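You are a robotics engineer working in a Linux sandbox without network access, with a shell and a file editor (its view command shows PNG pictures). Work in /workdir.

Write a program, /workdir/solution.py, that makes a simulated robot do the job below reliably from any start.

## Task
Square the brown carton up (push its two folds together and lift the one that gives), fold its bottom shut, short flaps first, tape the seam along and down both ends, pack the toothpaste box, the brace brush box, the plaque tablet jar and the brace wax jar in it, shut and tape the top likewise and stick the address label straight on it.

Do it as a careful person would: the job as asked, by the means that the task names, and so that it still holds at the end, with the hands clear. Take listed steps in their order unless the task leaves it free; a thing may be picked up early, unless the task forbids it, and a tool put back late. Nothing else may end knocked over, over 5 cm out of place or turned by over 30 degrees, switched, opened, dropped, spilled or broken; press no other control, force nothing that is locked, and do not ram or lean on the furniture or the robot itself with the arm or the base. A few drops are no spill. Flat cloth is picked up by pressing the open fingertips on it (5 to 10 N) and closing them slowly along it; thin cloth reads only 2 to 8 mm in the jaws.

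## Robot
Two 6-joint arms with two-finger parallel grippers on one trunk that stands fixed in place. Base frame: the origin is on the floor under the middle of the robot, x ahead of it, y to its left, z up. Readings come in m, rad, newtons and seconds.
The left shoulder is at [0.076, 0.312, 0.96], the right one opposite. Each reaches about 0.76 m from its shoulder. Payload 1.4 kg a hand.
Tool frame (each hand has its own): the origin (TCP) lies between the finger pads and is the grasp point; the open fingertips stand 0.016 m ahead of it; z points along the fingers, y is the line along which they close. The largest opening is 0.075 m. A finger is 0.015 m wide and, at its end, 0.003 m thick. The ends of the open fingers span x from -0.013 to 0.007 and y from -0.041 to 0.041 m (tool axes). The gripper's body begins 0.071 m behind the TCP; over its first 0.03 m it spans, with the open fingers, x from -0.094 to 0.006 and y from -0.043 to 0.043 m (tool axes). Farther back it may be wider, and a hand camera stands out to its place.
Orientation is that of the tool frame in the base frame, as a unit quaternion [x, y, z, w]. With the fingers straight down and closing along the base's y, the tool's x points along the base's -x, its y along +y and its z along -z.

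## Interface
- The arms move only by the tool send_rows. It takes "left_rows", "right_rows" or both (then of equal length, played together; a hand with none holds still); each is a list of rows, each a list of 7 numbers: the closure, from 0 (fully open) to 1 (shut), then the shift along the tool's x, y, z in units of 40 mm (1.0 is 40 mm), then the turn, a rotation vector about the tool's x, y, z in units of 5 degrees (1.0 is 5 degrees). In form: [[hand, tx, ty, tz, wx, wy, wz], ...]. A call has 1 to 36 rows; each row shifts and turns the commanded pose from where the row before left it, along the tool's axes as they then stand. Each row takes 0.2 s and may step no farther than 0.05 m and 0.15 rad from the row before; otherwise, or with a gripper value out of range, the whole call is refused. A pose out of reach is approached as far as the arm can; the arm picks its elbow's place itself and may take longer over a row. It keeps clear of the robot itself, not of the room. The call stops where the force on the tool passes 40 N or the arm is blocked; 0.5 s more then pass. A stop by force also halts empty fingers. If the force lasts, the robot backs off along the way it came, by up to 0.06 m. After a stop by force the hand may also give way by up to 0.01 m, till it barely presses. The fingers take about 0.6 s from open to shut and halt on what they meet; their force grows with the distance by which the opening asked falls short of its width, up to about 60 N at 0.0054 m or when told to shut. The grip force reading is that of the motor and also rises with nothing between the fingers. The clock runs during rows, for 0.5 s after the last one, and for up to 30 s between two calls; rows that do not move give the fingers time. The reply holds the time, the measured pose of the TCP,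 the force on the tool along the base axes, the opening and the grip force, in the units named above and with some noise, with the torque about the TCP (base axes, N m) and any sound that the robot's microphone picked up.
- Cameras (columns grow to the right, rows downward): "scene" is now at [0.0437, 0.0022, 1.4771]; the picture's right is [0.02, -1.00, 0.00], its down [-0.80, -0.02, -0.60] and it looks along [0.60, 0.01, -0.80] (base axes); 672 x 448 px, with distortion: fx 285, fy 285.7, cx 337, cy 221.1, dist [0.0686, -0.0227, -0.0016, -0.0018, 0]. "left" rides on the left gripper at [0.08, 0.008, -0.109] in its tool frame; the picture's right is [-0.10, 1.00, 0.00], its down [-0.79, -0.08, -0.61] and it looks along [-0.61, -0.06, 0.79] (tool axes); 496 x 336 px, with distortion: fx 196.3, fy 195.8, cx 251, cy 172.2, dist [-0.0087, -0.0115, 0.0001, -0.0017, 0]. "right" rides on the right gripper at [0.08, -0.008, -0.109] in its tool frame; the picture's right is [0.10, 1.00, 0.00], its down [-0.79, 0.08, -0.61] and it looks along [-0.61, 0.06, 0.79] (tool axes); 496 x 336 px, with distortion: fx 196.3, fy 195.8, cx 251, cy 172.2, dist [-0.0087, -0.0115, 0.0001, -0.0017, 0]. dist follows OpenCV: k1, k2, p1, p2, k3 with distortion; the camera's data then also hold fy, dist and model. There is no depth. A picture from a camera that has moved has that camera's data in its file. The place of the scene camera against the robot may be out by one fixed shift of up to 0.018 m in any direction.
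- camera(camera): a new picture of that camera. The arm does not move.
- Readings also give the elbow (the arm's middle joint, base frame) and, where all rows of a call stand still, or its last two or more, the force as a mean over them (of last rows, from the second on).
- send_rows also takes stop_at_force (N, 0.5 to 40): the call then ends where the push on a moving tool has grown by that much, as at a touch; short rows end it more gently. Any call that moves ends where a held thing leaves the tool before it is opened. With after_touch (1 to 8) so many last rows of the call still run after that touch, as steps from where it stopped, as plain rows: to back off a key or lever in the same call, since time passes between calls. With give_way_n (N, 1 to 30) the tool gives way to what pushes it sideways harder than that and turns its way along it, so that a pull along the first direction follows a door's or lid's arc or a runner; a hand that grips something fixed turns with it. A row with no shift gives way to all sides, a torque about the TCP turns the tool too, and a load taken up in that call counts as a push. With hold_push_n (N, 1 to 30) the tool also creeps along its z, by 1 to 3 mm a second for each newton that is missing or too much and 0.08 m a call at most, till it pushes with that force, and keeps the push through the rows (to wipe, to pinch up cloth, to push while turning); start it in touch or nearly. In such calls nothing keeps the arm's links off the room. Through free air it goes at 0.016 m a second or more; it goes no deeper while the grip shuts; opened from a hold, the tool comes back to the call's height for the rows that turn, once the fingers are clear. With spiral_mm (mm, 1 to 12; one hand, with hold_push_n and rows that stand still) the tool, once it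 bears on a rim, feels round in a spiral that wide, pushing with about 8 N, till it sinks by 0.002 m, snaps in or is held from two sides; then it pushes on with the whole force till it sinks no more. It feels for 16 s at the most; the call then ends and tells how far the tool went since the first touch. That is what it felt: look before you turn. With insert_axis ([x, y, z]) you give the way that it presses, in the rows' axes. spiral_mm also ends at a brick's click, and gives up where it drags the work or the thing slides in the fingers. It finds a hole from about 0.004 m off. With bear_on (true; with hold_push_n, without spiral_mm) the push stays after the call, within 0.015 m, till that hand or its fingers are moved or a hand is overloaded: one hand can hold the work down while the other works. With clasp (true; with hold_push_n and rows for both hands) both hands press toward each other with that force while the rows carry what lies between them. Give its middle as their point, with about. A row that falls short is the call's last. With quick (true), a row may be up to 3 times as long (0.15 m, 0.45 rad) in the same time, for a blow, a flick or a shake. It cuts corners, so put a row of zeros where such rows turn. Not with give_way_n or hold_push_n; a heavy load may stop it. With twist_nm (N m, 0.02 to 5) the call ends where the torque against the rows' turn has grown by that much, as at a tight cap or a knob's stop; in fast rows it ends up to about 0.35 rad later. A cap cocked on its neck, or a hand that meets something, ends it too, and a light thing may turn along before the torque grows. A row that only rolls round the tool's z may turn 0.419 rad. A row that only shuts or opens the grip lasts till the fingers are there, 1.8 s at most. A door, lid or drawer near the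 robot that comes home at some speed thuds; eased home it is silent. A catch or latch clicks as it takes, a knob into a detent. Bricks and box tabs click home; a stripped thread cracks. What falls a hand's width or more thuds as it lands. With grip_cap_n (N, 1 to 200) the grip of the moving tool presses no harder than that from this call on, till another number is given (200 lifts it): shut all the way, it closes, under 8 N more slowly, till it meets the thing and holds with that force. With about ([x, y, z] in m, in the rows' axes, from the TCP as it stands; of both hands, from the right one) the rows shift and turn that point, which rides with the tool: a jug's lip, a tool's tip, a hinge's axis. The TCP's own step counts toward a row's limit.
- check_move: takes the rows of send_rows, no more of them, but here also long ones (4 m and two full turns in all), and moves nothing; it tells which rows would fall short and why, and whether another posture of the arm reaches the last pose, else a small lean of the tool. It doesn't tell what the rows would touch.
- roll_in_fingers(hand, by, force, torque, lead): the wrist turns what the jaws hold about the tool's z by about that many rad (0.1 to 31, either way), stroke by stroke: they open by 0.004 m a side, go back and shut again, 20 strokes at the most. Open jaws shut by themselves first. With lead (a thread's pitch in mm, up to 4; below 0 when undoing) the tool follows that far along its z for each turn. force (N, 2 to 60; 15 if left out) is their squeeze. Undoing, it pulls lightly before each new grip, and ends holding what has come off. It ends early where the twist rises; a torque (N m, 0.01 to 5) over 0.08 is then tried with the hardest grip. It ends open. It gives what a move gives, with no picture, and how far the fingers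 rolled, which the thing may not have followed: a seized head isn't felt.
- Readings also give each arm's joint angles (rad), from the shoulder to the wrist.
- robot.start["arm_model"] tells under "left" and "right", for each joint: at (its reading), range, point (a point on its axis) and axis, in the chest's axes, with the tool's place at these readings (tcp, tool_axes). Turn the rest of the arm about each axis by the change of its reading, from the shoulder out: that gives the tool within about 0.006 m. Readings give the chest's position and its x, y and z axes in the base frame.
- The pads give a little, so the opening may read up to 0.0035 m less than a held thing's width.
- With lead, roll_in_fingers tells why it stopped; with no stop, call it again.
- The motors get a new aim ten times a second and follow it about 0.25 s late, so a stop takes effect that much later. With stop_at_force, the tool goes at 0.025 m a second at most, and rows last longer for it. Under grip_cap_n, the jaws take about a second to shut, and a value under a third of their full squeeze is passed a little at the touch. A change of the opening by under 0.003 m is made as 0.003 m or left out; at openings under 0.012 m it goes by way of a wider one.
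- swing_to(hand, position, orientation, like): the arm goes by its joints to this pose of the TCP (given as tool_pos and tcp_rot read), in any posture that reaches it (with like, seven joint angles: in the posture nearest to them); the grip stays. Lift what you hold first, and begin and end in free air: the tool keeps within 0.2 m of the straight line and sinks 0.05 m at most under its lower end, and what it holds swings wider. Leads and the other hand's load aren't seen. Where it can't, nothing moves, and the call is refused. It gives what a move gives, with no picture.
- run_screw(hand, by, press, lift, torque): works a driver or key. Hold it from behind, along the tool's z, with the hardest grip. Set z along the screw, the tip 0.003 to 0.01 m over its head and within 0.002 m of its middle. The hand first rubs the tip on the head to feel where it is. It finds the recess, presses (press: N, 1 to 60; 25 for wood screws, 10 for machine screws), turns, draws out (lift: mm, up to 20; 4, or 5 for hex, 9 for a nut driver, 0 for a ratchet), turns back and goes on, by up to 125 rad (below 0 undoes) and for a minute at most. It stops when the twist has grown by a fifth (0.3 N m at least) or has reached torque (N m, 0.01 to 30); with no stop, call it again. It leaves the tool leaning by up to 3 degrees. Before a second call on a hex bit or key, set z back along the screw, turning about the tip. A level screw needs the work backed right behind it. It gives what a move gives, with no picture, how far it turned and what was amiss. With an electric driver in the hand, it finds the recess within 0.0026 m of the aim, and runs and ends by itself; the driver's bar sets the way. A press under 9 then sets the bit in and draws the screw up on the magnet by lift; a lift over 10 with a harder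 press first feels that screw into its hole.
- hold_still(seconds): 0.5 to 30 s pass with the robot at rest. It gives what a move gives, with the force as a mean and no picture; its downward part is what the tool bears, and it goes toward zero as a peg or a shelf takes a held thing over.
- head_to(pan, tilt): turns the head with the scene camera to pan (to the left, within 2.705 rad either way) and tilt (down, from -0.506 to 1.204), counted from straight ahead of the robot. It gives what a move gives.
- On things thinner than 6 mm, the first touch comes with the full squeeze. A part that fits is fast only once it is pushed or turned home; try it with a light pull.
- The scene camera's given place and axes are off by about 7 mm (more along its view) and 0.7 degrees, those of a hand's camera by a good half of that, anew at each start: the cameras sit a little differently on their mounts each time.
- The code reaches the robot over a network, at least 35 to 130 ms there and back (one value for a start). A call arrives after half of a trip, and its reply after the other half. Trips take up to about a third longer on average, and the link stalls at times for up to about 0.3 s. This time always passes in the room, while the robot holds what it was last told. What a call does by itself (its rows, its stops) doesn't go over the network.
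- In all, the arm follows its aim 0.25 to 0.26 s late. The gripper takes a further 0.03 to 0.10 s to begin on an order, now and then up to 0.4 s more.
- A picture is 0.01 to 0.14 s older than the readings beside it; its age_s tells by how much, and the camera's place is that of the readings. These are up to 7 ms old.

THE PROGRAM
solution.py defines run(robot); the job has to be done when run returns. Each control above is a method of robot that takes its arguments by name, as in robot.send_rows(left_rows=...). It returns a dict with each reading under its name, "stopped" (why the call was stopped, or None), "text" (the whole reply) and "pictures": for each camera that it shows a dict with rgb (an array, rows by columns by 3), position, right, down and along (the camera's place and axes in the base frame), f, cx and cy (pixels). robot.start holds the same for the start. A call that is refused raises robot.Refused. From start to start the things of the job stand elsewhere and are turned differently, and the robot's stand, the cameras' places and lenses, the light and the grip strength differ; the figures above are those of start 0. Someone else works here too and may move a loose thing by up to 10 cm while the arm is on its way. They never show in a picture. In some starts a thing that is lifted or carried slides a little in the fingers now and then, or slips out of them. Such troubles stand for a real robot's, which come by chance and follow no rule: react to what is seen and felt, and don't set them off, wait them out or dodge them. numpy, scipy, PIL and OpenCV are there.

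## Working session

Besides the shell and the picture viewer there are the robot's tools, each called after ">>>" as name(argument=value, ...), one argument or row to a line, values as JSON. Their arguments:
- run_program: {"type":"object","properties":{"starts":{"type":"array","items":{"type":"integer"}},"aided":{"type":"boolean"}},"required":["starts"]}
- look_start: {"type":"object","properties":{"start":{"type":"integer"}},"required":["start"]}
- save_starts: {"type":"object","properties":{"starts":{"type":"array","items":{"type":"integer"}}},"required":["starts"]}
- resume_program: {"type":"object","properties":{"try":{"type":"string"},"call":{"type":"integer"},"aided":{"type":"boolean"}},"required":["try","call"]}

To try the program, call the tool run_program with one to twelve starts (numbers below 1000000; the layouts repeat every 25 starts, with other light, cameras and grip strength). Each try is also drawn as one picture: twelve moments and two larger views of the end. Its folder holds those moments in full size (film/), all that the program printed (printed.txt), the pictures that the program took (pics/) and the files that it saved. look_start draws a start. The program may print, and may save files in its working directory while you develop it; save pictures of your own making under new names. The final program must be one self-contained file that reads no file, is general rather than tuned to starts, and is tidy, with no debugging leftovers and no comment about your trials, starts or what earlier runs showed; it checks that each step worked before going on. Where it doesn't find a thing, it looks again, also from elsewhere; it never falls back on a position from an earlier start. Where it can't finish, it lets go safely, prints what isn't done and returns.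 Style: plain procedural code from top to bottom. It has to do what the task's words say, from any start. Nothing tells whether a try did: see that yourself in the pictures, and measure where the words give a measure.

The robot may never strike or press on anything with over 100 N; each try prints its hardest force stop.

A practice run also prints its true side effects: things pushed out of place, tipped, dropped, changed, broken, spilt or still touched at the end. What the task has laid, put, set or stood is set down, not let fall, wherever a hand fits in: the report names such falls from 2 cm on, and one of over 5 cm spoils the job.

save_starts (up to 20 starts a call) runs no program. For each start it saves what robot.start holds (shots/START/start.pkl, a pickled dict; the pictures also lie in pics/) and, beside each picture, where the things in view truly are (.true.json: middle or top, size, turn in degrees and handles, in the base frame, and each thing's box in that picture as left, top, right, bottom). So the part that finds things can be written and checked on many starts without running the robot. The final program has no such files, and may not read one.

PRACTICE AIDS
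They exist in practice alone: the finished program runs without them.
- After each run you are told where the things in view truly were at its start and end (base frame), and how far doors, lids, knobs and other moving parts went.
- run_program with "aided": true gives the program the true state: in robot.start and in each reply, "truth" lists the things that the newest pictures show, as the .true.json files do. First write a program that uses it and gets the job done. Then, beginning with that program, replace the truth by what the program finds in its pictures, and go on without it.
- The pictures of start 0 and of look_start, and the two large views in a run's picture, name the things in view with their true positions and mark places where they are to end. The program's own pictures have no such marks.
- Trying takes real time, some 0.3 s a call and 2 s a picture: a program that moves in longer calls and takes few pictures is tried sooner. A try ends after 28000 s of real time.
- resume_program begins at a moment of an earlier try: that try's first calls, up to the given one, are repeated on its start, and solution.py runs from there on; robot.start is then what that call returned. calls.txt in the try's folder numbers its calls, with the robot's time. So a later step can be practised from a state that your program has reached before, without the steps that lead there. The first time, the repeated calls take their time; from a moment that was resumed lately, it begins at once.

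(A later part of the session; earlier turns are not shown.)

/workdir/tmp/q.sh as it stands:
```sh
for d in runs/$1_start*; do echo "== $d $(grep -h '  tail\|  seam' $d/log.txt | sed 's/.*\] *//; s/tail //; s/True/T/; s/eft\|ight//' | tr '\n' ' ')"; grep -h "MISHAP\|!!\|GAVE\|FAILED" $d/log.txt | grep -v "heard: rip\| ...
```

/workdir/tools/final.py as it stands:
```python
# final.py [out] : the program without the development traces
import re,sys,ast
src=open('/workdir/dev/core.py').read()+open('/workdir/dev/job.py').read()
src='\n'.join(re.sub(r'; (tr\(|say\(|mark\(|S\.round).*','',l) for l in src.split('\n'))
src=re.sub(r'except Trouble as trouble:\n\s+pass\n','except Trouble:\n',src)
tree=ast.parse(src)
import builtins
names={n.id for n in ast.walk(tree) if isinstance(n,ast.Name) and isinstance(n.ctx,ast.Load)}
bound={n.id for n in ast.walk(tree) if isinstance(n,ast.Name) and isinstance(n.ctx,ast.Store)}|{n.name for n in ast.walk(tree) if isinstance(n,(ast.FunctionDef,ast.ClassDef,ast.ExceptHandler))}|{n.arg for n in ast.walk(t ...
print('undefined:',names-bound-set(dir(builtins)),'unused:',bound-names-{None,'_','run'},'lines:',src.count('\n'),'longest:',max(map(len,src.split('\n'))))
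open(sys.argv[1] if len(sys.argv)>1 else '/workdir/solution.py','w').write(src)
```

>>> run_program(
  starts=[7202,7303,7405,7508,7611,7713,7814,7919,8020,8121,8222,8323],
)

```text
start 7202: the program ran to its end; ended at 1344 s after 561 calls; force stops 0; side effects: none; picture: runs/148_start7202/film.png
truly, at the start (base frame, m): brown carton middle [0.43, -0.012, 0.742], turned -77.0 degrees; toothpaste box middle [0.558, 0.24, 0.759], turned -90.0 degrees; brown carton inside top [0.387, -0.022, 0.813], turned -77.0 degrees; brace brush box middle [0.475, 0.24, 0.755], turned -90.0 degrees; plaque tablet jar middle [0.38, 0.28, 0.764], turned -90.0 degrees; brace wax jar middle [0.38, 0.202, 0.76], turned -90.0 degrees; address label middle [0.426, -0.485, 0.815], turned -94.0 degrees; white goods tray middle [0.46, 0.24, 0.745], turned -90.0 degrees; label feeder middle [0.457, -0.487, 0.777], turned -94.0 degrees; brown carton left wall middle [0.424, 0.017, 0.748], turned to 2.0 degrees (shut 90.0, open 0.0); brown carton left bottom flap middle [0.343, -0.001, 0.748], turned to 0.0 degrees (shut 90.0, open 0.0); brown carton left top flap middle [0.504, 0.036, 0.748], turned to 0.0 degrees (shut 90.0, open 0.0); brown carton front bottom flap middle [0.346, -0.031, 0.742], turned to 0.0 degrees (shut 90.0, open 0.0); red tape gun middle [0.443, -0.328, 0.769], turned 3.0 degrees; brown carton front top flap middle [0.514, 0.007, 0.742], turned to 0.0 degrees (shut 90.0, open 0.0); folded teal t-shirt middle [0.444, 0.482, 0.792], turned -90.0 degrees
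truly, at the end (base frame, m): brown carton middle [0.5, 0.048, 0.792], turned -34.0 degrees; brown carton inside top [0.46, -0.011, 0.748], turned -34.0 degrees; address label middle [0.446, -0.039, 0.845], turned 56.0 degrees; folded teal t-shirt middle [0.444, 0.482, 0.792], turned -90.0 degrees; folded teal t-shirt middle [0.445, 0.483, 0.771], turned -89.0 degrees; label feeder middle [0.457, -0.487, 0.777], turned -94.0 degrees; folded teal t-shirt middle [0.449, 0.476, 0.75], turned -91.0 degrees; red tape gun middle [0.444, -0.331, 0.769], turned 4.0 degrees; white goods tray middle [0.46, 0.24, 0.745], turned -90.0 degrees
truly, parts that move: brown carton left wall turns from 90 (shut) to 0 (open) degrees: 2 at the start, 2 to 135 on the way, 87.2 at the end; brown carton left bottom flap turns from 90 (shut) to 0 (open) degrees: 0 at the start, 0 to 165.4 on the way, 89.8 at the end; brown carton left top flap turns from 90 (shut) to 0 (open) degrees: 0 at the start, 0 to 164.4 on the way, 90.7 at the end; brown carton front bottom flap turns from 90 (shut) to 0 (open) degrees: 0 at the start, -0.9 to 90.4 on the way, 90 at the end; brown carton front top flap turns from 90 (shut) to 0 (open) degrees: 0 at the start, -14.2 to 90.4 on the way, 90.3 at the end; brown carton right bottom flap turns from 90 (shut) to 0 (open) degrees: -0 at the start, -0 to 165.2 on the way, 89.7 at the end; brown carton back bottom flap turns from 90 (shut) to 0 (open) degrees: 0 at the start, -20.2 to 90.4 on the way, 90.2 at the end; brown carton back wall turns from 90 (shut) to 0 (open) degrees: 178 at the start, 45 to 178 on the way, 92.8 at the end
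The carton is packed, taped and labelled.

start 7303: the program ran to its end; ended at 1288 s after 552 calls; force stops 0; side effects: none; picture: runs/148_start7303/film.png
truly, at the start (base frame, m): brown carton middle [0.452, 0.008, 0.742], turned -101.0 degrees; toothpaste box middle [0.608, 0.24, 0.759], turned -90.0 degrees; brown carton inside top [0.408, 0.017, 0.813], turned -101.0 degrees; brace brush box middle [0.525, 0.24, 0.755], turned -90.0 degrees; plaque tablet jar middle [0.43, 0.28, 0.764], turned -90.0 degrees; brace wax jar middle [0.43, 0.202, 0.76], turned -90.0 degrees; address label middle [0.483, -0.469, 0.815], turned -89.0 degrees; folded teal t-shirt middle [0.494, 0.482, 0.792], turned -90.0 degrees; folded teal t-shirt middle [0.495, 0.483, 0.771], turned -89.0 degrees; brown carton back bottom flap middle [0.341, -0.113, 0.751], turned to 0.0 degrees (shut 90.0, open 0.0); folded teal t-shirt middle [0.499, 0.476, 0.75], turned -91.0 degrees; brown carton front bottom flap middle [0.367, 0.024, 0.742], turned to 0.0 degrees (shut 90.0, open 0.0); brown carton back wall middle [0.426, -0.129, 0.751], turned to 178.0 degrees (shut 90.0, open 0.0); brown carton left bottom flap middle [0.377, 0.053, 0.748], turned to 0.0 degrees (shut 90.0, open 0.0); brown carton left wall middle [0.458, 0.038, 0.748], turned to 2.0 degrees (shut 90.0, open 0.0); brown carton back top flap middle [0.51, -0.146, 0.751], turned to 0.0 degrees (shut 90.0, open 0.0)
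truly, at the end (base frame, m): brown carton middle [0.511, 0.051, 0.792], turned -35.0 degrees; brown carton inside top [0.469, -0.008, 0.748], turned -35.0 degrees; address label middle [0.456, -0.037, 0.845], turned 55.0 degrees; folded teal t-shirt middle [0.494, 0.482, 0.792], turned -90.0 degrees; folded teal t-shirt middle [0.495, 0.483, 0.771], turned -89.0 degrees; label feeder middle [0.515, -0.468, 0.777], turned -89.0 degrees; folded teal t-shirt middle [0.499, 0.476, 0.75], turned -91.0 degrees; red tape gun middle [0.508, -0.323, 0.769], turned -5.0 degrees; white goods tray middle [0.51, 0.24, 0.745], turned -90.0 degrees
truly, parts that move: brown carton back bottom flap turns from 90 (shut) to 0 (open) degrees: 0 at the start, -20.6 to 90.4 on the way, 90.2 at the end; brown carton front bottom flap turns from 90 (shut) to 0 (open) degrees: 0 at the start, -0.3 to 90.4 on the way, 90 at the end; brown carton back wall turns from 90 (shut) to 0 (open) degrees: 178 at the start, 45 to 178 on the way, 92.8 at the end; brown carton left bottom flap turns from 90 (shut) to 0 (open) degrees: 0 at the start, 0 to 165.4 on the way, 89.8 at the end; brown carton left wall turns from 90 (shut) to 0 (open) degrees: 2 at the start, 2 to 135 on the way, 87.2 at the end; brown carton back top flap turns from 90 (shut) to 0 (open) degrees: 0 at the start, -0.3 to 90.4 on the way, 90.2 at the end; brown carton left top flap turns from 90 (shut) to 0 (open) degrees: 0 at the start, 0 to 163.7 on the way, 90.6 at the end; brown carton front top flap turns from 90 (shut) to 0 (open) degrees: 0 at the start, -16.5 to 90.4 on the way, 90.3 at the end
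The carton is packed, taped and labelled.

start 7405: the program ran to its end; ended at 1350 s after 558 calls; force stops 0; side effects: none; picture: runs/148_start7405/film.png
truly, at the start (base frame, m): brown carton middle [0.494, 0.009, 0.742], turned -80.0 degrees; toothpaste box middle [0.613, 0.25, 0.759], turned -91.0 degrees; brown carton inside top [0.45, 0.001, 0.813], turned -80.0 degrees; brace brush box middle [0.53, 0.252, 0.755], turned -91.0 degrees; plaque tablet jar middle [0.436, 0.294, 0.764], turned -91.0 degrees; brace wax jar middle [0.434, 0.216, 0.76], turned -91.0 degrees; address label middle [0.503, -0.472, 0.815], turned -94.0 degrees; brown carton front bottom flap middle [0.409, -0.007, 0.742], turned to 0.0 degrees (shut 90.0, open 0.0); brown carton back bottom flap middle [0.434, -0.144, 0.751], turned to 0.0 degrees (shut 90.0, open 0.0); brown carton left bottom flap middle [0.407, 0.024, 0.748], turned to 0.0 degrees (shut 90.0, open 0.0); folded teal t-shirt middle [0.494, 0.482, 0.792], turned -90.0 degrees; folded teal t-shirt middle [0.495, 0.483, 0.771], turned -89.0 degrees; folded teal t-shirt middle [0.499, 0.476, 0.75], turned -91.0 degrees; brown carton left wall middle [0.488, 0.039, 0.748], turned to 2.0 degrees (shut 90.0, open 0.0); brown carton back wall middle [0.519, -0.128, 0.751], turned to 178.0 degrees (shut 90.0, open 0.0); red tape gun middle [0.502, -0.303, 0.769], turned -2.0 degrees
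truly, at the end (base frame, m): brown carton middle [0.492, 0.061, 0.792], turned -33.0 degrees; brown carton inside top [0.453, 0.001, 0.748], turned -33.0 degrees; address label middle [0.436, -0.028, 0.845], turned 57.0 degrees; folded teal t-shirt middle [0.494, 0.482, 0.792], turned -90.0 degrees; folded teal t-shirt middle [0.495, 0.483, 0.771], turned -89.0 degrees; folded teal t-shirt middle [0.499, 0.476, 0.75], turned -91.0 degrees; label feeder middle [0.535, -0.474, 0.777], turned -94.0 degrees; red tape gun middle [0.499, -0.302, 0.769], turned 0.0 degrees; white goods tray middle [0.515, 0.253, 0.745], turned -91.0 degrees
truly, parts that move: brown carton front bottom flap turns from 90 (shut) to 0 (open) degrees: 0 at the start, -0.7 to 90.4 on the way, 90.1 at the end; brown carton back bottom flap turns from 90 (shut) to 0 (open) degrees: 0 at the start, -20.1 to 90.4 on the way, 90.2 at the end; brown carton left bottom flap turns from 90 (shut) to 0 (open) degrees: 0 at the start, 0 to 165 on the way, 89.7 at the end; brown carton left wall turns from 90 (shut) to 0 (open) degrees: 2 at the start, 2 to 135 on the way, 87.2 at the end; brown carton back wall turns from 90 (shut) to 0 (open) degrees: 178 at the start, 45 to 178 on the way, 92.8 at the end; brown carton left top flap turns from 90 (shut) to 0 (open) degrees: 0 at the start, 0 to 164.3 on the way, 91 at the end; brown carton front top flap turns from 90 (shut) to 0 (open) degrees: 0 at the start, -12.9 to 90.4 on the way, 90.3 at the end; brown carton back top flap turns from 90 (shut) to 0 (open) degrees: 0 at the start, -0.7 to 90.4 on the way, 90.3 at the end
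The carton is packed, taped and labelled.

start 7508: the program ran to its end; ended at 1297 s after 547 calls; force stops 0; side effects: none; picture: runs/148_start7508/film.png
truly, at the start (base frame, m): brown carton middle [0.458, 0.038, 0.742], turned -72.0 degrees; toothpaste box middle [0.608, 0.29, 0.759], turned -90.0 degrees; brown carton inside top [0.415, 0.024, 0.813], turned -72.0 degrees; brace brush box middle [0.525, 0.29, 0.755], turned -90.0 degrees; plaque tablet jar middle [0.43, 0.33, 0.764], turned -90.0 degrees; brace wax jar middle [0.43, 0.252, 0.76], turned -90.0 degrees; address label middle [0.531, -0.434, 0.815], turned -83.0 degrees; brown carton front bottom flap middle [0.375, 0.012, 0.742], turned to 0.0 degrees (shut 90.0, open 0.0); brown carton left bottom flap middle [0.37, 0.042, 0.748], turned to 0.0 degrees (shut 90.0, open 0.0); brown carton back bottom flap middle [0.418, -0.122, 0.751], turned to 0.0 degrees (shut 90.0, open 0.0); brown carton left wall middle [0.449, 0.067, 0.748], turned to 2.0 degrees (shut 90.0, open 0.0); folded teal t-shirt middle [0.494, 0.532, 0.792], turned -90.0 degrees; brown carton back wall middle [0.5, -0.095, 0.751], turned to 178.0 degrees (shut 90.0, open 0.0); folded teal t-shirt middle [0.495, 0.533, 0.771], turned -89.0 degrees; folded teal t-shirt middle [0.499, 0.526, 0.75], turned -91.0 degrees; brown carton left top flap middle [0.527, 0.092, 0.748], turned to 0.0 degrees (shut 90.0, open 0.0)
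truly, at the end (base frame, m): brown carton middle [0.5, 0.074, 0.792], turned -37.0 degrees; address label middle [0.442, -0.011, 0.845], turned 54.0 degrees; folded teal t-shirt middle [0.494, 0.532, 0.792], turned -90.0 degrees; folded teal t-shirt middle [0.495, 0.533, 0.771], turned -89.0 degrees; folded teal t-shirt middle [0.499, 0.526, 0.75], turned -91.0 degrees; label feeder middle [0.563, -0.43, 0.777], turned -83.0 degrees; white goods tray middle [0.51, 0.29, 0.745], turned -90.0 degrees; red tape gun middle [0.509, -0.284, 0.769], turned -1.0 degrees
truly, parts that move: brown carton front bottom flap turns from 90 (shut) to 0 (open) degrees: 0 at the start, -1.5 to 90.3 on the way, 90 at the end; brown carton left bottom flap turns from 90 (shut) to 0 (open) degrees: 0 at the start, 0 to 165.4 on the way, 89.8 at the end; brown carton back bottom flap turns from 90 (shut) to 0 (open) degrees: 0 at the start, -19.8 to 90.4 on the way, 90.2 at the end; brown carton left wall turns from 90 (shut) to 0 (open) degrees: 2 at the start, 2 to 135 on the way, 87.2 at the end; brown carton back wall turns from 90 (shut) to 0 (open) degrees: 178 at the start, 45 to 178 on the way, 92.8 at the end; brown carton left top flap turns from 90 (shut) to 0 (open) degrees: 0 at the start, 0 to 164.6 on the way, 90.3 at the end; brown carton front top flap turns from 90 (shut) to 0 (open) degrees: 0 at the start, -15.3 to 90.4 on the way, 90.3 at the end; brown carton back top flap turns from 90 (shut) to 0 (open) degrees: 0 at the start, -0.4 to 90.4 on the way, 90.2 at the end
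The carton is packed, taped and labelled.

start 7611: the program ran to its end; ended at 1306 s after 554 calls; force stops 0; side effects: none; picture: runs/148_start7611/film.png
truly, at the start (base frame, m): brown carton middle [0.465, 0.02, 0.742], turned -90.0 degrees; toothpaste box middle [0.558, 0.24, 0.759], turned -90.0 degrees; brown carton inside top [0.42, 0.02, 0.813], turned -90.0 degrees; brace brush box middle [0.475, 0.24, 0.755], turned -90.0 degrees; plaque tablet jar middle [0.38, 0.28, 0.764], turned -90.0 degrees; brace wax jar middle [0.38, 0.202, 0.76], turned -90.0 degrees; address label middle [0.421, -0.47, 0.815], turned -96.0 degrees; brown carton back bottom flap middle [0.379, -0.12, 0.751], turned to 0.0 degrees (shut 90.0, open 0.0); folded teal t-shirt middle [0.444, 0.482, 0.792], turned -90.0 degrees; folded teal t-shirt middle [0.445, 0.483, 0.771], turned -89.0 degrees; brown carton front bottom flap middle [0.379, 0.02, 0.742], turned to 0.0 degrees (shut 90.0, open 0.0); brown carton left bottom flap middle [0.383, 0.05, 0.748], turned to 0.0 degrees (shut 90.0, open 0.0); brown carton back wall middle [0.465, -0.12, 0.751], turned to 178.0 degrees (shut 90.0, open 0.0); folded teal t-shirt middle [0.449, 0.476, 0.75], turned -91.0 degrees; brown carton left wall middle [0.465, 0.05, 0.748], turned to 2.0 degrees (shut 90.0, open 0.0); red tape gun middle [0.454, -0.288, 0.769], turned 7.0 degrees
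truly, at the end (base frame, m): brown carton middle [0.52, 0.05, 0.792], turned -36.0 degrees; brown carton inside top [0.478, -0.008, 0.748], turned -36.0 degrees; address label middle [0.464, -0.039, 0.845], turned 53.0 degrees; folded teal t-shirt middle [0.444, 0.482, 0.792], turned -90.0 degrees; folded teal t-shirt middle [0.445, 0.483, 0.771], turned -89.0 degrees; label feeder middle [0.453, -0.473, 0.777], turned -96.0 degrees; folded teal t-shirt middle [0.449, 0.476, 0.75], turned -91.0 degrees; red tape gun middle [0.458, -0.292, 0.769], turned 7.0 degrees; white goods tray middle [0.46, 0.24, 0.745], turned -90.0 degrees
truly, parts that move: brown carton back bottom flap turns from 90 (shut) to 0 (open) degrees: 0 at the start, -21.1 to 90.4 on the way, 90.2 at the end; brown carton front bottom flap turns from 90 (shut) to 0 (open) degrees: 0 at the start, -2.7 to 90.4 on the way, 90.1 at the end; brown carton left bottom flap turns from 90 (shut) to 0 (open) degrees: 0 at the start, 0 to 165 on the way, 89.8 at the end; brown carton back wall turns from 90 (shut) to 0 (open) degrees: 178 at the start, 45 to 178 on the way, 92.8 at the end; brown carton left wall turns from 90 (shut) to 0 (open) degrees: 2 at the start, 2 to 135 on the way, 87.2 at the end; brown carton left top flap turns from 90 (shut) to 0 (open) degrees: 0 at the start, 0 to 164.1 on the way, 90.7 at the end; brown carton front top flap turns from 90 (shut) to 0 (open) degrees: 0 at the start, -14.7 to 90.4 on the way, 90.3 at the end; brown carton back top flap turns from 90 (shut) to 0 (open) degrees: 0 at the start, -0.9 to 90.4 on the way, 90.2 at the end
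The carton is packed, taped and labelled.

start 7713: the program ran to its end; ended at 1275 s after 544 calls; force stops 0; side effects: none; picture: runs/148_start7713/film.png
truly, at the start (base frame, m): brown carton middle [0.471, -0.002, 0.742], turned -81.0 degrees; toothpaste box middle [0.608, 0.24, 0.759], turned -90.0 degrees; brown carton inside top [0.427, -0.009, 0.813], turned -81.0 degrees; brace brush box middle [0.525, 0.24, 0.755], turned -90.0 degrees; plaque tablet jar middle [0.43, 0.28, 0.764], turned -90.0 degrees; brace wax jar middle [0.43, 0.202, 0.76], turned -90.0 degrees; address label middle [0.412, -0.482, 0.815], turned -91.0 degrees; folded teal t-shirt middle [0.494, 0.482, 0.792], turned -90.0 degrees; folded teal t-shirt middle [0.495, 0.483, 0.771], turned -89.0 degrees; folded teal t-shirt middle [0.499, 0.476, 0.75], turned -91.0 degrees; brown carton back bottom flap middle [0.407, -0.154, 0.751], turned to 0.0 degrees (shut 90.0, open 0.0); brown carton front bottom flap middle [0.386, -0.016, 0.742], turned to 0.0 degrees (shut 90.0, open 0.0); brown carton left bottom flap middle [0.385, 0.015, 0.748], turned to 0.0 degrees (shut 90.0, open 0.0); brown carton back wall middle [0.493, -0.141, 0.751], turned to 178.0 degrees (shut 90.0, open 0.0); brown carton left wall middle [0.467, 0.027, 0.748], turned to 2.0 degrees (shut 90.0, open 0.0); red tape gun middle [0.494, -0.312, 0.769], turned 3.0 degrees
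truly, at the end (base frame, m): brown carton middle [0.494, 0.051, 0.792], turned -35.0 degrees; brown carton inside top [0.452, -0.008, 0.748], turned -35.0 degrees; address label middle [0.437, -0.034, 0.845], turned 55.0 degrees; label feeder middle [0.444, -0.483, 0.777], turned -91.0 degrees; folded teal t-shirt middle [0.494, 0.482, 0.792], turned -90.0 degrees; folded teal t-shirt middle [0.495, 0.483, 0.771], turned -89.0 degrees; folded teal t-shirt middle [0.499, 0.476, 0.75], turned -91.0 degrees; red tape gun middle [0.493, -0.311, 0.769], turned 2.0 degrees; white goods tray middle [0.51, 0.24, 0.745], turned -90.0 degrees
truly, parts that move: brown carton back bottom flap turns from 90 (shut) to 0 (open) degrees: 0 at the start, -21.1 to 90.4 on the way, 90.2 at the end; brown carton front bottom flap turns from 90 (shut) to 0 (open) degrees: 0 at the start, -0.5 to 90.4 on the way, 90 at the end; brown carton left bottom flap turns from 90 (shut) to 0 (open) degrees: 0 at the start, 0 to 164.2 on the way, 89.8 at the end; brown carton back wall turns from 90 (shut) to 0 (open) degrees: 178 at the start, 45 to 178 on the way, 92.8 at the end; brown carton left wall turns from 90 (shut) to 0 (open) degrees: 2 at the start, 2 to 135 on the way, 87.2 at the end; brown carton left top flap turns from 90 (shut) to 0 (open) degrees: 0 at the start, 0 to 163.7 on the way, 90.6 at the end; brown carton front top flap turns from 90 (shut) to 0 (open) degrees: 0 at the start, -18 to 90.4 on the way, 90.3 at the end; brown carton back top flap turns from 90 (shut) to 0 (open) degrees: 0 at the start, -0.3 to 90.4 on the way, 90.3 at the end
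The carton is packed, taped and labelled.

start 7814: the program ran to its end; ended at 1355 s after 568 calls; force stops 0; side effects: none; picture: runs/148_start7814/film.png
truly, at the start (base frame, m): brown carton middle [0.505, 0.009, 0.742], turned -85.0 degrees; toothpaste box middle [0.658, 0.24, 0.759], turned -90.0 degrees; brown carton inside top [0.46, 0.005, 0.813], turned -85.0 degrees; brace brush box middle [0.575, 0.24, 0.755], turned -90.0 degrees; plaque tablet jar middle [0.48, 0.28, 0.764], turned -90.0 degrees; brace wax jar middle [0.48, 0.202, 0.76], turned -90.0 degrees; address label middle [0.507, -0.484, 0.815], turned -94.0 degrees; brown carton back bottom flap middle [0.431, -0.138, 0.751], turned to 0.0 degrees (shut 90.0, open 0.0); brown carton front bottom flap middle [0.419, 0.001, 0.742], turned to 0.0 degrees (shut 90.0, open 0.0); brown carton left bottom flap middle [0.42, 0.032, 0.748], turned to 0.0 degrees (shut 90.0, open 0.0); brown carton back wall middle [0.517, -0.13, 0.751], turned to 178.0 degrees (shut 90.0, open 0.0); brown carton left wall middle [0.502, 0.039, 0.748], turned to 2.0 degrees (shut 90.0, open 0.0); folded teal t-shirt middle [0.544, 0.482, 0.792], turned -90.0 degrees; folded teal t-shirt middle [0.545, 0.483, 0.771], turned -89.0 degrees; brown carton back top flap middle [0.603, -0.123, 0.751], turned to 0.0 degrees (shut 90.0, open 0.0); brown carton front top flap middle [0.591, 0.017, 0.742], turned to 0.0 degrees (shut 90.0, open 0.0)
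truly, at the end (base frame, m): brown carton middle [0.509, 0.05, 0.792], turned -35.0 degrees; brown carton inside top [0.468, -0.009, 0.748], turned -35.0 degrees; address label middle [0.451, -0.036, 0.845], turned 55.0 degrees; folded teal t-shirt middle [0.544, 0.482, 0.792], turned -90.0 degrees; label feeder middle [0.539, -0.486, 0.777], turned -94.0 degrees; folded teal t-shirt middle [0.545, 0.483, 0.771], turned -89.0 degrees; folded teal t-shirt middle [0.549, 0.476, 0.75], turned -91.0 degrees
truly, parts that move: brown carton back bottom flap turns from 90 (shut) to 0 (open) degrees: 0 at the start, -20.4 to 90.4 on the way, 90.2 at the end; brown carton front bottom flap turns from 90 (shut) to 0 (open) degrees: 0 at the start, -1.9 to 90.4 on the way, 90 at the end; brown carton left bottom flap turns from 90 (shut) to 0 (open) degrees: 0 at the start, 0 to 165.6 on the way, 89.8 at the end; brown carton back wall turns from 90 (shut) to 0 (open) degrees: 178 at the start, 45 to 178 on the way, 92.8 at the end; brown carton left wall turns from 90 (shut) to 0 (open) degrees: 2 at the start, 2 to 135 on the way, 87.2 at the end; brown carton back top flap turns from 90 (shut) to 0 (open) degrees: 0 at the start, -0.7 to 90.4 on the way, 90.3 at the end; brown carton front top flap turns from 90 (shut) to 0 (open) degrees: 0 at the start, -13.9 to 90.4 on the way, 90.3 at the end; brown carton left top flap turns from 90 (shut) to 0 (open) degrees: 0 at the start, 0 to 164.7 on the way, 90.8 at the end
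The carton is packed, taped and labelled.

start 7919: the program ran to its end; ended at 1303 s after 545 calls; force stops 0; side effects: none; picture: runs/148_start7919/film.png
truly, at the start (base frame, m): brown carton middle [0.371, -0.003, 0.742], turned -84.0 degrees; toothpaste box middle [0.508, 0.24, 0.759], turned -90.0 degrees; brown carton inside top [0.327, -0.008, 0.813], turned -84.0 degrees; brace brush box middle [0.425, 0.24, 0.755], turned -90.0 degrees; plaque tablet jar middle [0.33, 0.28, 0.764], turned -90.0 degrees; brace wax jar middle [0.33, 0.202, 0.76], turned -90.0 degrees; address label middle [0.409, -0.491, 0.815], turned -92.0 degrees; brown carton back bottom flap middle [0.299, -0.151, 0.751], turned to 0.0 degrees (shut 90.0, open 0.0); brown carton back wall middle [0.385, -0.142, 0.751], turned to 178.0 degrees (shut 90.0, open 0.0); brown carton front bottom flap middle [0.285, -0.012, 0.742], turned to 0.0 degrees (shut 90.0, open 0.0); white goods tray middle [0.41, 0.24, 0.745], turned -90.0 degrees; brown carton left bottom flap middle [0.286, 0.019, 0.748], turned to 0.0 degrees (shut 90.0, open 0.0); brown carton left wall middle [0.368, 0.027, 0.748], turned to 2.0 degrees (shut 90.0, open 0.0); brown carton back top flap middle [0.471, -0.134, 0.751], turned to 0.0 degrees (shut 90.0, open 0.0); brown carton front top flap middle [0.457, 0.005, 0.742], turned to 0.0 degrees (shut 90.0, open 0.0); brown carton left top flap middle [0.45, 0.035, 0.748], turned to 0.0 degrees (shut 90.0, open 0.0)
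truly, at the end (base frame, m): brown carton middle [0.485, 0.046, 0.792], turned -35.0 degrees; brown carton inside top [0.444, -0.012, 0.748], turned -35.0 degrees; address label middle [0.429, -0.04, 0.845], turned 55.0 degrees; folded teal t-shirt middle [0.394, 0.482, 0.792], turned -90.0 degrees; folded teal t-shirt middle [0.395, 0.483, 0.771], turned -89.0 degrees; folded teal t-shirt middle [0.399, 0.476, 0.75], turned -91.0 degrees; label feeder middle [0.441, -0.492, 0.777], turned -92.0 degrees; red tape gun middle [0.393, -0.345, 0.769], turned -3.0 degrees; white goods tray middle [0.41, 0.24, 0.745], turned -90.0 degrees
truly, parts that move: brown carton back bottom flap turns from 90 (shut) to 0 (open) degrees: 0 at the start, -20.5 to 90.4 on the way, 90.2 at the end; brown carton back wall turns from 90 (shut) to 0 (open) degrees: 178 at the start, 45 to 178 on the way, 92.8 at the end; brown carton front bottom flap turns from 90 (shut) to 0 (open) degrees: 0 at the start, -1.5 to 90.4 on the way, 90.1 at the end; brown carton left bottom flap turns from 90 (shut) to 0 (open) degrees: 0 at the start, 0 to 165.4 on the way, 89.8 at the end; brown carton left wall turns from 90 (shut) to 0 (open) degrees: 2 at the start, 2 to 135 on the way, 87.2 at the end; brown carton back top flap turns from 90 (shut) to 0 (open) degrees: 0 at the start, -0.4 to 90.4 on the way, 90.3 at the end; brown carton front top flap turns from 90 (shut) to 0 (open) degrees: 0 at the start, -16.1 to 90.4 on the way, 90.3 at the end; brown carton left top flap turns from 90 (shut) to 0 (open) degrees: 0 at the start, 0 to 164.4 on the way, 91.2 at the end
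The carton is packed, taped and labelled.

start 8020: the program ran to its end; ended at 1323 s after 556 calls; force stops 0; side effects: none; picture: runs/148_start8020/film.png
truly, at the start (base frame, m): brown carton middle [0.471, -0.055, 0.742], turned -92.0 degrees; toothpaste box middle [0.608, 0.19, 0.759], turned -90.0 degrees; brown carton inside top [0.427, -0.053, 0.813], turned -92.0 degrees; brace brush box middle [0.525, 0.19, 0.755], turned -90.0 degrees; plaque tablet jar middle [0.43, 0.23, 0.764], turned -90.0 degrees; brace wax jar middle [0.43, 0.152, 0.76], turned -90.0 degrees; address label middle [0.419, -0.537, 0.815], turned -83.0 degrees; brown carton back bottom flap middle [0.38, -0.191, 0.751], turned to 0.0 degrees (shut 90.0, open 0.0); brown carton back wall middle [0.466, -0.194, 0.751], turned to 178.0 degrees (shut 90.0, open 0.0); folded teal t-shirt middle [0.494, 0.432, 0.792], turned -90.0 degrees; folded teal t-shirt middle [0.495, 0.433, 0.771], turned -89.0 degrees; brown carton front bottom flap middle [0.385, -0.052, 0.742], turned to 0.0 degrees (shut 90.0, open 0.0); brown carton left bottom flap middle [0.39, -0.022, 0.748], turned to 0.0 degrees (shut 90.0, open 0.0); folded teal t-shirt middle [0.499, 0.426, 0.75], turned -91.0 degrees; brown carton back top flap middle [0.553, -0.198, 0.751], turned to 0.0 degrees (shut 90.0, open 0.0); brown carton left wall middle [0.472, -0.025, 0.748], turned to 2.0 degrees (shut 90.0, open 0.0)
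truly, at the end (base frame, m): brown carton middle [0.511, -0.004, 0.792], turned -37.0 degrees; address label middle [0.455, -0.088, 0.845], turned 53.0 degrees; label feeder middle [0.451, -0.533, 0.777], turned -83.0 degrees; folded teal t-shirt middle [0.494, 0.432, 0.792], turned -90.0 degrees; folded teal t-shirt middle [0.495, 0.433, 0.771], turned -89.0 degrees; folded teal t-shirt middle [0.499, 0.426, 0.75], turned -91.0 degrees; red tape gun middle [0.507, -0.367, 0.769], turned 8.0 degrees; brown carton back wall middle [0.43, -0.123, 0.792], turned to 92.8 degrees (shut 90.0, open 0.0); brown carton back top flap middle [0.452, -0.095, 0.843], turned to 90.3 degrees (shut 90.0, open 0.0)
truly, parts that move: brown carton back bottom flap turns from 90 (shut) to 0 (open) degrees: 0 at the start, -20.9 to 90.4 on the way, 90.2 at the end; brown carton back wall turns from 90 (shut) to 0 (open) degrees: 178 at the start, 45 to 178 on the way, 92.8 at the end; brown carton front bottom flap turns from 90 (shut) to 0 (open) degrees: 0 at the start, -1.6 to 90.4 on the way, 90.1 at the end; brown carton left bottom flap turns from 90 (shut) to 0 (open) degrees: 0 at the start, 0 to 165.4 on the way, 89.8 at the end; brown carton back top flap turns from 90 (shut) to 0 (open) degrees: 0 at the start, -0.2 to 90.4 on the way, 90.3 at the end; brown carton left wall turns from 90 (shut) to 0 (open) degrees: 2 at the start, 2 to 135 on the way, 87.2 at the end; brown carton left top flap turns from 90 (shut) to 0 (open) degrees: 0 at the start, 0 to 164.5 on the way, 90.5 at the end; brown carton front top flap turns from 90 (shut) to 0 (open) degrees: 0 at the start, -12.8 to 90.4 on the way, 90.3 at the end
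The carton is packed, taped and labelled.

start 8121: the program ran to its end; ended at 1307 s after 549 calls; force stops 0; side effects: none; picture: runs/148_start8121/film.png
truly, at the start (base frame, m): brown carton middle [0.479, -0.009, 0.742], turned -76.0 degrees; toothpaste box middle [0.607, 0.251, 0.759], turned -89.0 degrees; brown carton inside top [0.436, -0.02, 0.813], turned -76.0 degrees; brace brush box middle [0.524, 0.25, 0.755], turned -89.0 degrees; plaque tablet jar middle [0.428, 0.288, 0.764], turned -89.0 degrees; brace wax jar middle [0.43, 0.21, 0.76], turned -89.0 degrees; address label middle [0.476, -0.485, 0.815], turned -92.0 degrees; white goods tray middle [0.509, 0.249, 0.745], turned -89.0 degrees; brown carton front bottom flap middle [0.395, -0.031, 0.742], turned to 0.0 degrees (shut 90.0, open 0.0); brown carton left bottom flap middle [0.392, -0.001, 0.748], turned to 0.0 degrees (shut 90.0, open 0.0); brown carton back bottom flap middle [0.43, -0.166, 0.751], turned to 0.0 degrees (shut 90.0, open 0.0); brown carton left wall middle [0.471, 0.02, 0.748], turned to 2.0 degrees (shut 90.0, open 0.0); brown carton left top flap middle [0.551, 0.04, 0.748], turned to 0.0 degrees (shut 90.0, open 0.0); folded teal t-shirt middle [0.494, 0.482, 0.792], turned -90.0 degrees; brown carton back wall middle [0.513, -0.145, 0.751], turned to 178.0 degrees (shut 90.0, open 0.0); folded teal t-shirt middle [0.495, 0.483, 0.771], turned -89.0 degrees
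truly, at the end (base frame, m): brown carton middle [0.509, 0.061, 0.792], turned -37.0 degrees; brown carton inside top [0.465, 0.004, 0.748], turned -37.0 degrees; address label middle [0.451, -0.024, 0.845], turned 53.0 degrees; folded teal t-shirt middle [0.494, 0.482, 0.792], turned -90.0 degrees; folded teal t-shirt middle [0.495, 0.483, 0.771], turned -89.0 degrees; label feeder middle [0.507, -0.486, 0.777], turned -92.0 degrees; folded teal t-shirt middle [0.499, 0.476, 0.75], turned -91.0 degrees; red tape gun middle [0.532, -0.325, 0.769], turned 1.0 degrees; white goods tray middle [0.509, 0.25, 0.745], turned -89.0 degrees
truly, parts that move: brown carton front bottom flap turns from 90 (shut) to 0 (open) degrees: 0 at the start, -1.6 to 90.4 on the way, 90.1 at the end; brown carton left bottom flap turns from 90 (shut) to 0 (open) degrees: 0 at the start, 0 to 164.9 on the way, 89.8 at the end; brown carton back bottom flap turns from 90 (shut) to 0 (open) degrees: 0 at the start, -18.9 to 90.4 on the way, 90.2 at the end; brown carton left wall turns from 90 (shut) to 0 (open) degrees: 2 at the start, 2 to 135 on the way, 87.2 at the end; brown carton left top flap turns from 90 (shut) to 0 (open) degrees: 0 at the start, 0 to 164.1 on the way, 90.4 at the end; brown carton back wall turns from 90 (shut) to 0 (open) degrees: 178 at the start, 45 to 178 on the way, 92.8 at the end; brown carton front top flap turns from 90 (shut) to 0 (open) degrees: 0 at the start, -15.7 to 90.3 on the way, 90.3 at the end; brown carton back top flap turns from 90 (shut) to 0 (open) degrees: 0 at the start, -0.6 to 90.4 on the way, 90.3 at the end
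The carton is packed, taped and labelled.

start 8222: the program ran to its end; ended at 1269 s after 528 calls; force stops 0; side effects: none; picture: runs/148_start8222/film.png
truly, at the start (base frame, m): toothpaste box middle [0.609, 0.254, 0.759], turned -92.0 degrees; brown carton inside top [0.47, 0.02, 0.813], turned -90.0 degrees; brace brush box middle [0.526, 0.256, 0.755], turned -92.0 degrees; plaque tablet jar middle [0.432, 0.299, 0.764], turned -92.0 degrees; brace wax jar middle [0.43, 0.221, 0.76], turned -92.0 degrees; address label middle [0.386, -0.479, 0.815], turned -88.0 degrees; brown carton back bottom flap middle [0.429, -0.12, 0.751], turned to 0.0 degrees (shut 90.0, open 0.0); white goods tray middle [0.511, 0.257, 0.745], turned -92.0 degrees; brown carton left bottom flap middle [0.433, 0.05, 0.748], turned to 0.0 degrees (shut 90.0, open 0.0); brown carton front bottom flap middle [0.429, 0.02, 0.742], turned to 0.0 degrees (shut 90.0, open 0.0); brown carton back wall middle [0.515, -0.12, 0.751], turned to 178.0 degrees (shut 90.0, open 0.0); brown carton left wall middle [0.515, 0.05, 0.748], turned to 2.0 degrees (shut 90.0, open 0.0); folded teal t-shirt middle [0.494, 0.482, 0.792], turned -90.0 degrees; folded teal t-shirt middle [0.495, 0.483, 0.771], turned -89.0 degrees; folded teal t-shirt middle [0.499, 0.476, 0.75], turned -91.0 degrees; brown carton left top flap middle [0.597, 0.05, 0.748], turned to 0.0 degrees (shut 90.0, open 0.0)
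truly, at the end (base frame, m): brown carton middle [0.494, 0.067, 0.792], turned -33.0 degrees; brown carton inside top [0.455, 0.007, 0.748], turned -33.0 degrees; address label middle [0.44, -0.024, 0.845], turned 56.0 degrees; label feeder middle [0.418, -0.477, 0.777], turned -88.0 degrees; folded teal t-shirt middle [0.494, 0.482, 0.792], turned -90.0 degrees; folded teal t-shirt middle [0.495, 0.483, 0.771], turned -89.0 degrees; folded teal t-shirt middle [0.499, 0.476, 0.75], turned -91.0 degrees; red tape gun middle [0.529, -0.306, 0.769], turned 5.0 degrees; white goods tray middle [0.511, 0.257, 0.745], turned -92.0 degrees
truly, parts that move: brown carton back bottom flap turns from 90 (shut) to 0 (open) degrees: 0 at the start, -20.7 to 90.4 on the way, 90.2 at the end; brown carton left bottom flap turns from 90 (shut) to 0 (open) degrees: 0 at the start, 0 to 164.4 on the way, 89.7 at the end; brown carton front bottom flap turns from 90 (shut) to 0 (open) degrees: 0 at the start, -0.3 to 90.4 on the way, 90.1 at the end; brown carton back wall turns from 90 (shut) to 0 (open) degrees: 178 at the start, 45 to 178 on the way, 92.8 at the end; brown carton left wall turns from 90 (shut) to 0 (open) degrees: 2 at the start, 2 to 135 on the way, 87.2 at the end; brown carton left top flap turns from 90 (shut) to 0 (open) degrees: 0 at the start, 0 to 164.3 on the way, 90.6 at the end; brown carton front top flap turns from 90 (shut) to 0 (open) degrees: 0 at the start, -15.7 to 90.4 on the way, 90.3 at the end; brown carton back top flap turns from 90 (shut) to 0 (open) degrees: 0 at the start, -0.7 to 90.4 on the way, 90.3 at the end
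The carton is packed, taped and labelled.

start 8323: the program ran to its end; ended at 1310 s after 562 calls; force stops 0; side effects: none; picture: runs/148_start8323/film.png
truly, at the start (base frame, m): toothpaste box middle [0.608, 0.29, 0.759], turned -90.0 degrees; brown carton inside top [0.466, 0.065, 0.813], turned -93.0 degrees; brace brush box middle [0.525, 0.29, 0.755], turned -90.0 degrees; plaque tablet jar middle [0.43, 0.33, 0.764], turned -90.0 degrees; brace wax jar middle [0.43, 0.252, 0.76], turned -90.0 degrees; address label middle [0.469, -0.433, 0.815], turned -95.0 degrees; brown carton back bottom flap middle [0.418, -0.073, 0.751], turned to 0.0 degrees (shut 90.0, open 0.0); brown carton front bottom flap middle [0.424, 0.066, 0.742], turned to 0.0 degrees (shut 90.0, open 0.0); brown carton left bottom flap middle [0.429, 0.096, 0.748], turned to 0.0 degrees (shut 90.0, open 0.0); brown carton back wall middle [0.504, -0.077, 0.751], turned to 178.0 degrees (shut 90.0, open 0.0); folded teal t-shirt middle [0.494, 0.532, 0.792], turned -90.0 degrees; folded teal t-shirt middle [0.495, 0.533, 0.771], turned -89.0 degrees; brown carton left wall middle [0.512, 0.093, 0.748], turned to 2.0 degrees (shut 90.0, open 0.0); folded teal t-shirt middle [0.499, 0.526, 0.75], turned -91.0 degrees; brown carton back top flap middle [0.59, -0.081, 0.751], turned to 0.0 degrees (shut 90.0, open 0.0); brown carton front top flap middle [0.596, 0.059, 0.742], turned to 0.0 degrees (shut 90.0, open 0.0)
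truly, at the end (base frame, m): brown carton middle [0.497, 0.073, 0.792], turned -36.0 degrees; brown carton inside top [0.455, 0.015, 0.748], turned -36.0 degrees; address label middle [0.444, -0.014, 0.845], turned 55.0 degrees; folded teal t-shirt middle [0.494, 0.532, 0.792], turned -90.0 degrees; folded teal t-shirt middle [0.495, 0.533, 0.771], turned -89.0 degrees; label feeder middle [0.501, -0.436, 0.777], turned -95.0 degrees; folded teal t-shirt middle [0.499, 0.526, 0.75], turned -91.0 degrees; white goods tray middle [0.51, 0.29, 0.745], turned -90.0 degrees; red tape gun middle [0.522, -0.265, 0.769], turned 3.0 degrees
truly, parts that move: brown carton back bottom flap turns from 90 (shut) to 0 (open) degrees: 0 at the start, -20.1 to 90.4 on the way, 90.2 at the end; brown carton front bottom flap turns from 90 (shut) to 0 (open) degrees: 0 at the start, -1.4 to 90.4 on the way, 90 at the end; brown carton left bottom flap turns from 90 (shut) to 0 (open) degrees: 0 at the start, 0 to 165.6 on the way, 89.8 at the end; brown carton back wall turns from 90 (shut) to 0 (open) degrees: 178 at the start, 45 to 178 on the way, 92.8 at the end; brown carton left wall turns from 90 (shut) to 0 (open) degrees: 2 at the start, 2 to 135 on the way, 87.2 at the end; brown carton back top flap turns from 90 (shut) to 0 (open) degrees: 0 at the start, -0.7 to 90.4 on the way, 90.2 at the end; brown carton front top flap turns from 90 (shut) to 0 (open) degrees: 0 at the start, -14.3 to 90.3 on the way, 90.3 at the end; brown carton left top flap turns from 90 (shut) to 0 (open) degrees: 0 at the start, 0 to 164.3 on the way, 90.2 at the end
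The carton is packed, taped and labelled.
```

```bash
cd /workdir && bash tmp/q.sh 148 | cut -c1-220; for d in runs/148_start*; do echo -n "${d: -4} "; grep -E "^\[[0-9]{2}\] (105|115|125|133|139) " $d/log.txt | awk '{printf "%s ", $NF}'; echo; done
```

```text
== runs/148_start7202     
== runs/148_start7303     
== runs/148_start7405     
== runs/148_start7508     
== runs/148_start7611     
== runs/148_start7713     
== runs/148_start7814     
[335] MISHAP the plaque tablet jar was missed pack:1895 pick:1837
== runs/148_start7919     
[61] !!  left hand out of reach, approached as far as the arm can: row 5 (row 5: the arm would meet the robot's body; short by 0.003 m and 0.0 rad)
[293] MISHAP the brace brush box was missed pack:1895 pick:1837
== runs/148_start8020     
[10] MISHAP the carton was not to be seen from the hand calibrate:689
== runs/148_start8121     
== runs/148_start8222     
== runs/148_start8323     
7202 135 135 135 136 138 
7303 135 136 136 137 138 
7405 134 135 135 136 136 
7508 135 135 134 136 138 
7611 135 135 136 136 137 
7713 132 133 133 135 136 
7814 135 134 134 136 137 
7919 135 136 136 135 140 
8020 135 136 136 136 138 
8121 134 134 134 136 138 
8222 134 134 134 135 138 
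8323 132 133 133 134 138 
```

```bash
cd /workdir; ls runs | tail -2; python3 tools/final.py && cmp solution.py tmp/clean7.py && echo same; grep -n "open(\|truth\|pickle\|imwrite\|import " solution.py; echo; grep -n "#" solution.py | cut -c1-170; sed -n 1,14p solution.py; grep -n -i "trial\|run [0-9]\|start [0-9]\|debug\|todo" solution.py
```

```text
148_start8222
148_start8323
undefined: set() unused: set() lines: 2087 longest: 150
same
6:import re
7:from contextlib import suppress
8:from types import SimpleNamespace
10:import cv2
11:import numpy as np
12:from scipy.linalg import block_diag
13:from scipy.ndimage import gaussian_filter1d, map_coordinates, maximum_filter1d, uniform_filter1d
14:from scipy.optimize import least_squares
15:from scipy.spatial.transform import Rotation

33:# ---------------------------------------------------------------- geometry
99:# ---------------------------------------------------------------- the arms' kinematics
146:# The calibration vector: shift and turn of the scene camera, then for each arm its joint offsets,
147:# the shift of its foot, and shift and turn of its camera. What is known of the thing in view follows.
201:# ---------------------------------------------------------------- moving
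338:# ---------------------------------------------------------------- seeing
504:# ---------------------------------------------------------------- the carton's shape
572:# ---------------------------------------------------------------- finding the carton, and calibrating on it
695:# ---------------------------------------------------------------- finding the other things by their colours
697:# Each test takes red over green, green over blue and lightness, all as logarithms and relative to the carton.
812:# ---------------------------------------------------------------- the tape gun
814:# Places in the gun's axes, from the middle of its handle: x toward the roller, y toward the roll, z up as it lies.
1132:# ---------------------------------------------------------------- squaring the carton up
1177:# Angle of the lifted wall, push toward the left fold, push down, and the hand's tilt.
1305:# ---------------------------------------------------------------- folding the flaps
1498:# ---------------------------------------------------------------- taping
1681:# ---------------------------------------------------------------- turning the carton over
1720:# ---------------------------------------------------------------- packing
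1727:# The boxes lie across the carton and the jars stand near its middle, where the short flaps swing clear of them.
1899:# ---------------------------------------------------------------- the label
2003:# ---------------------------------------------------------------- the job
"""Square up a flat carton, tape its bottom, pack it, tape its top and label it.

Poses are (position, rotation matrix) in a calibrated frame in which the table top is level.
The carton's own axes are v (across the seam), u (along the seam) and w (toward the flaps being worked).
"""
import re
from contextlib import suppress
from types import SimpleNamespace

import cv2
import numpy as np
from scipy.linalg import block_diag
from scipy.ndimage import gaussian_filter1d, map_coordinates, maximum_filter1d, uniform_filter1d
from scipy.optimize import least_squares
```

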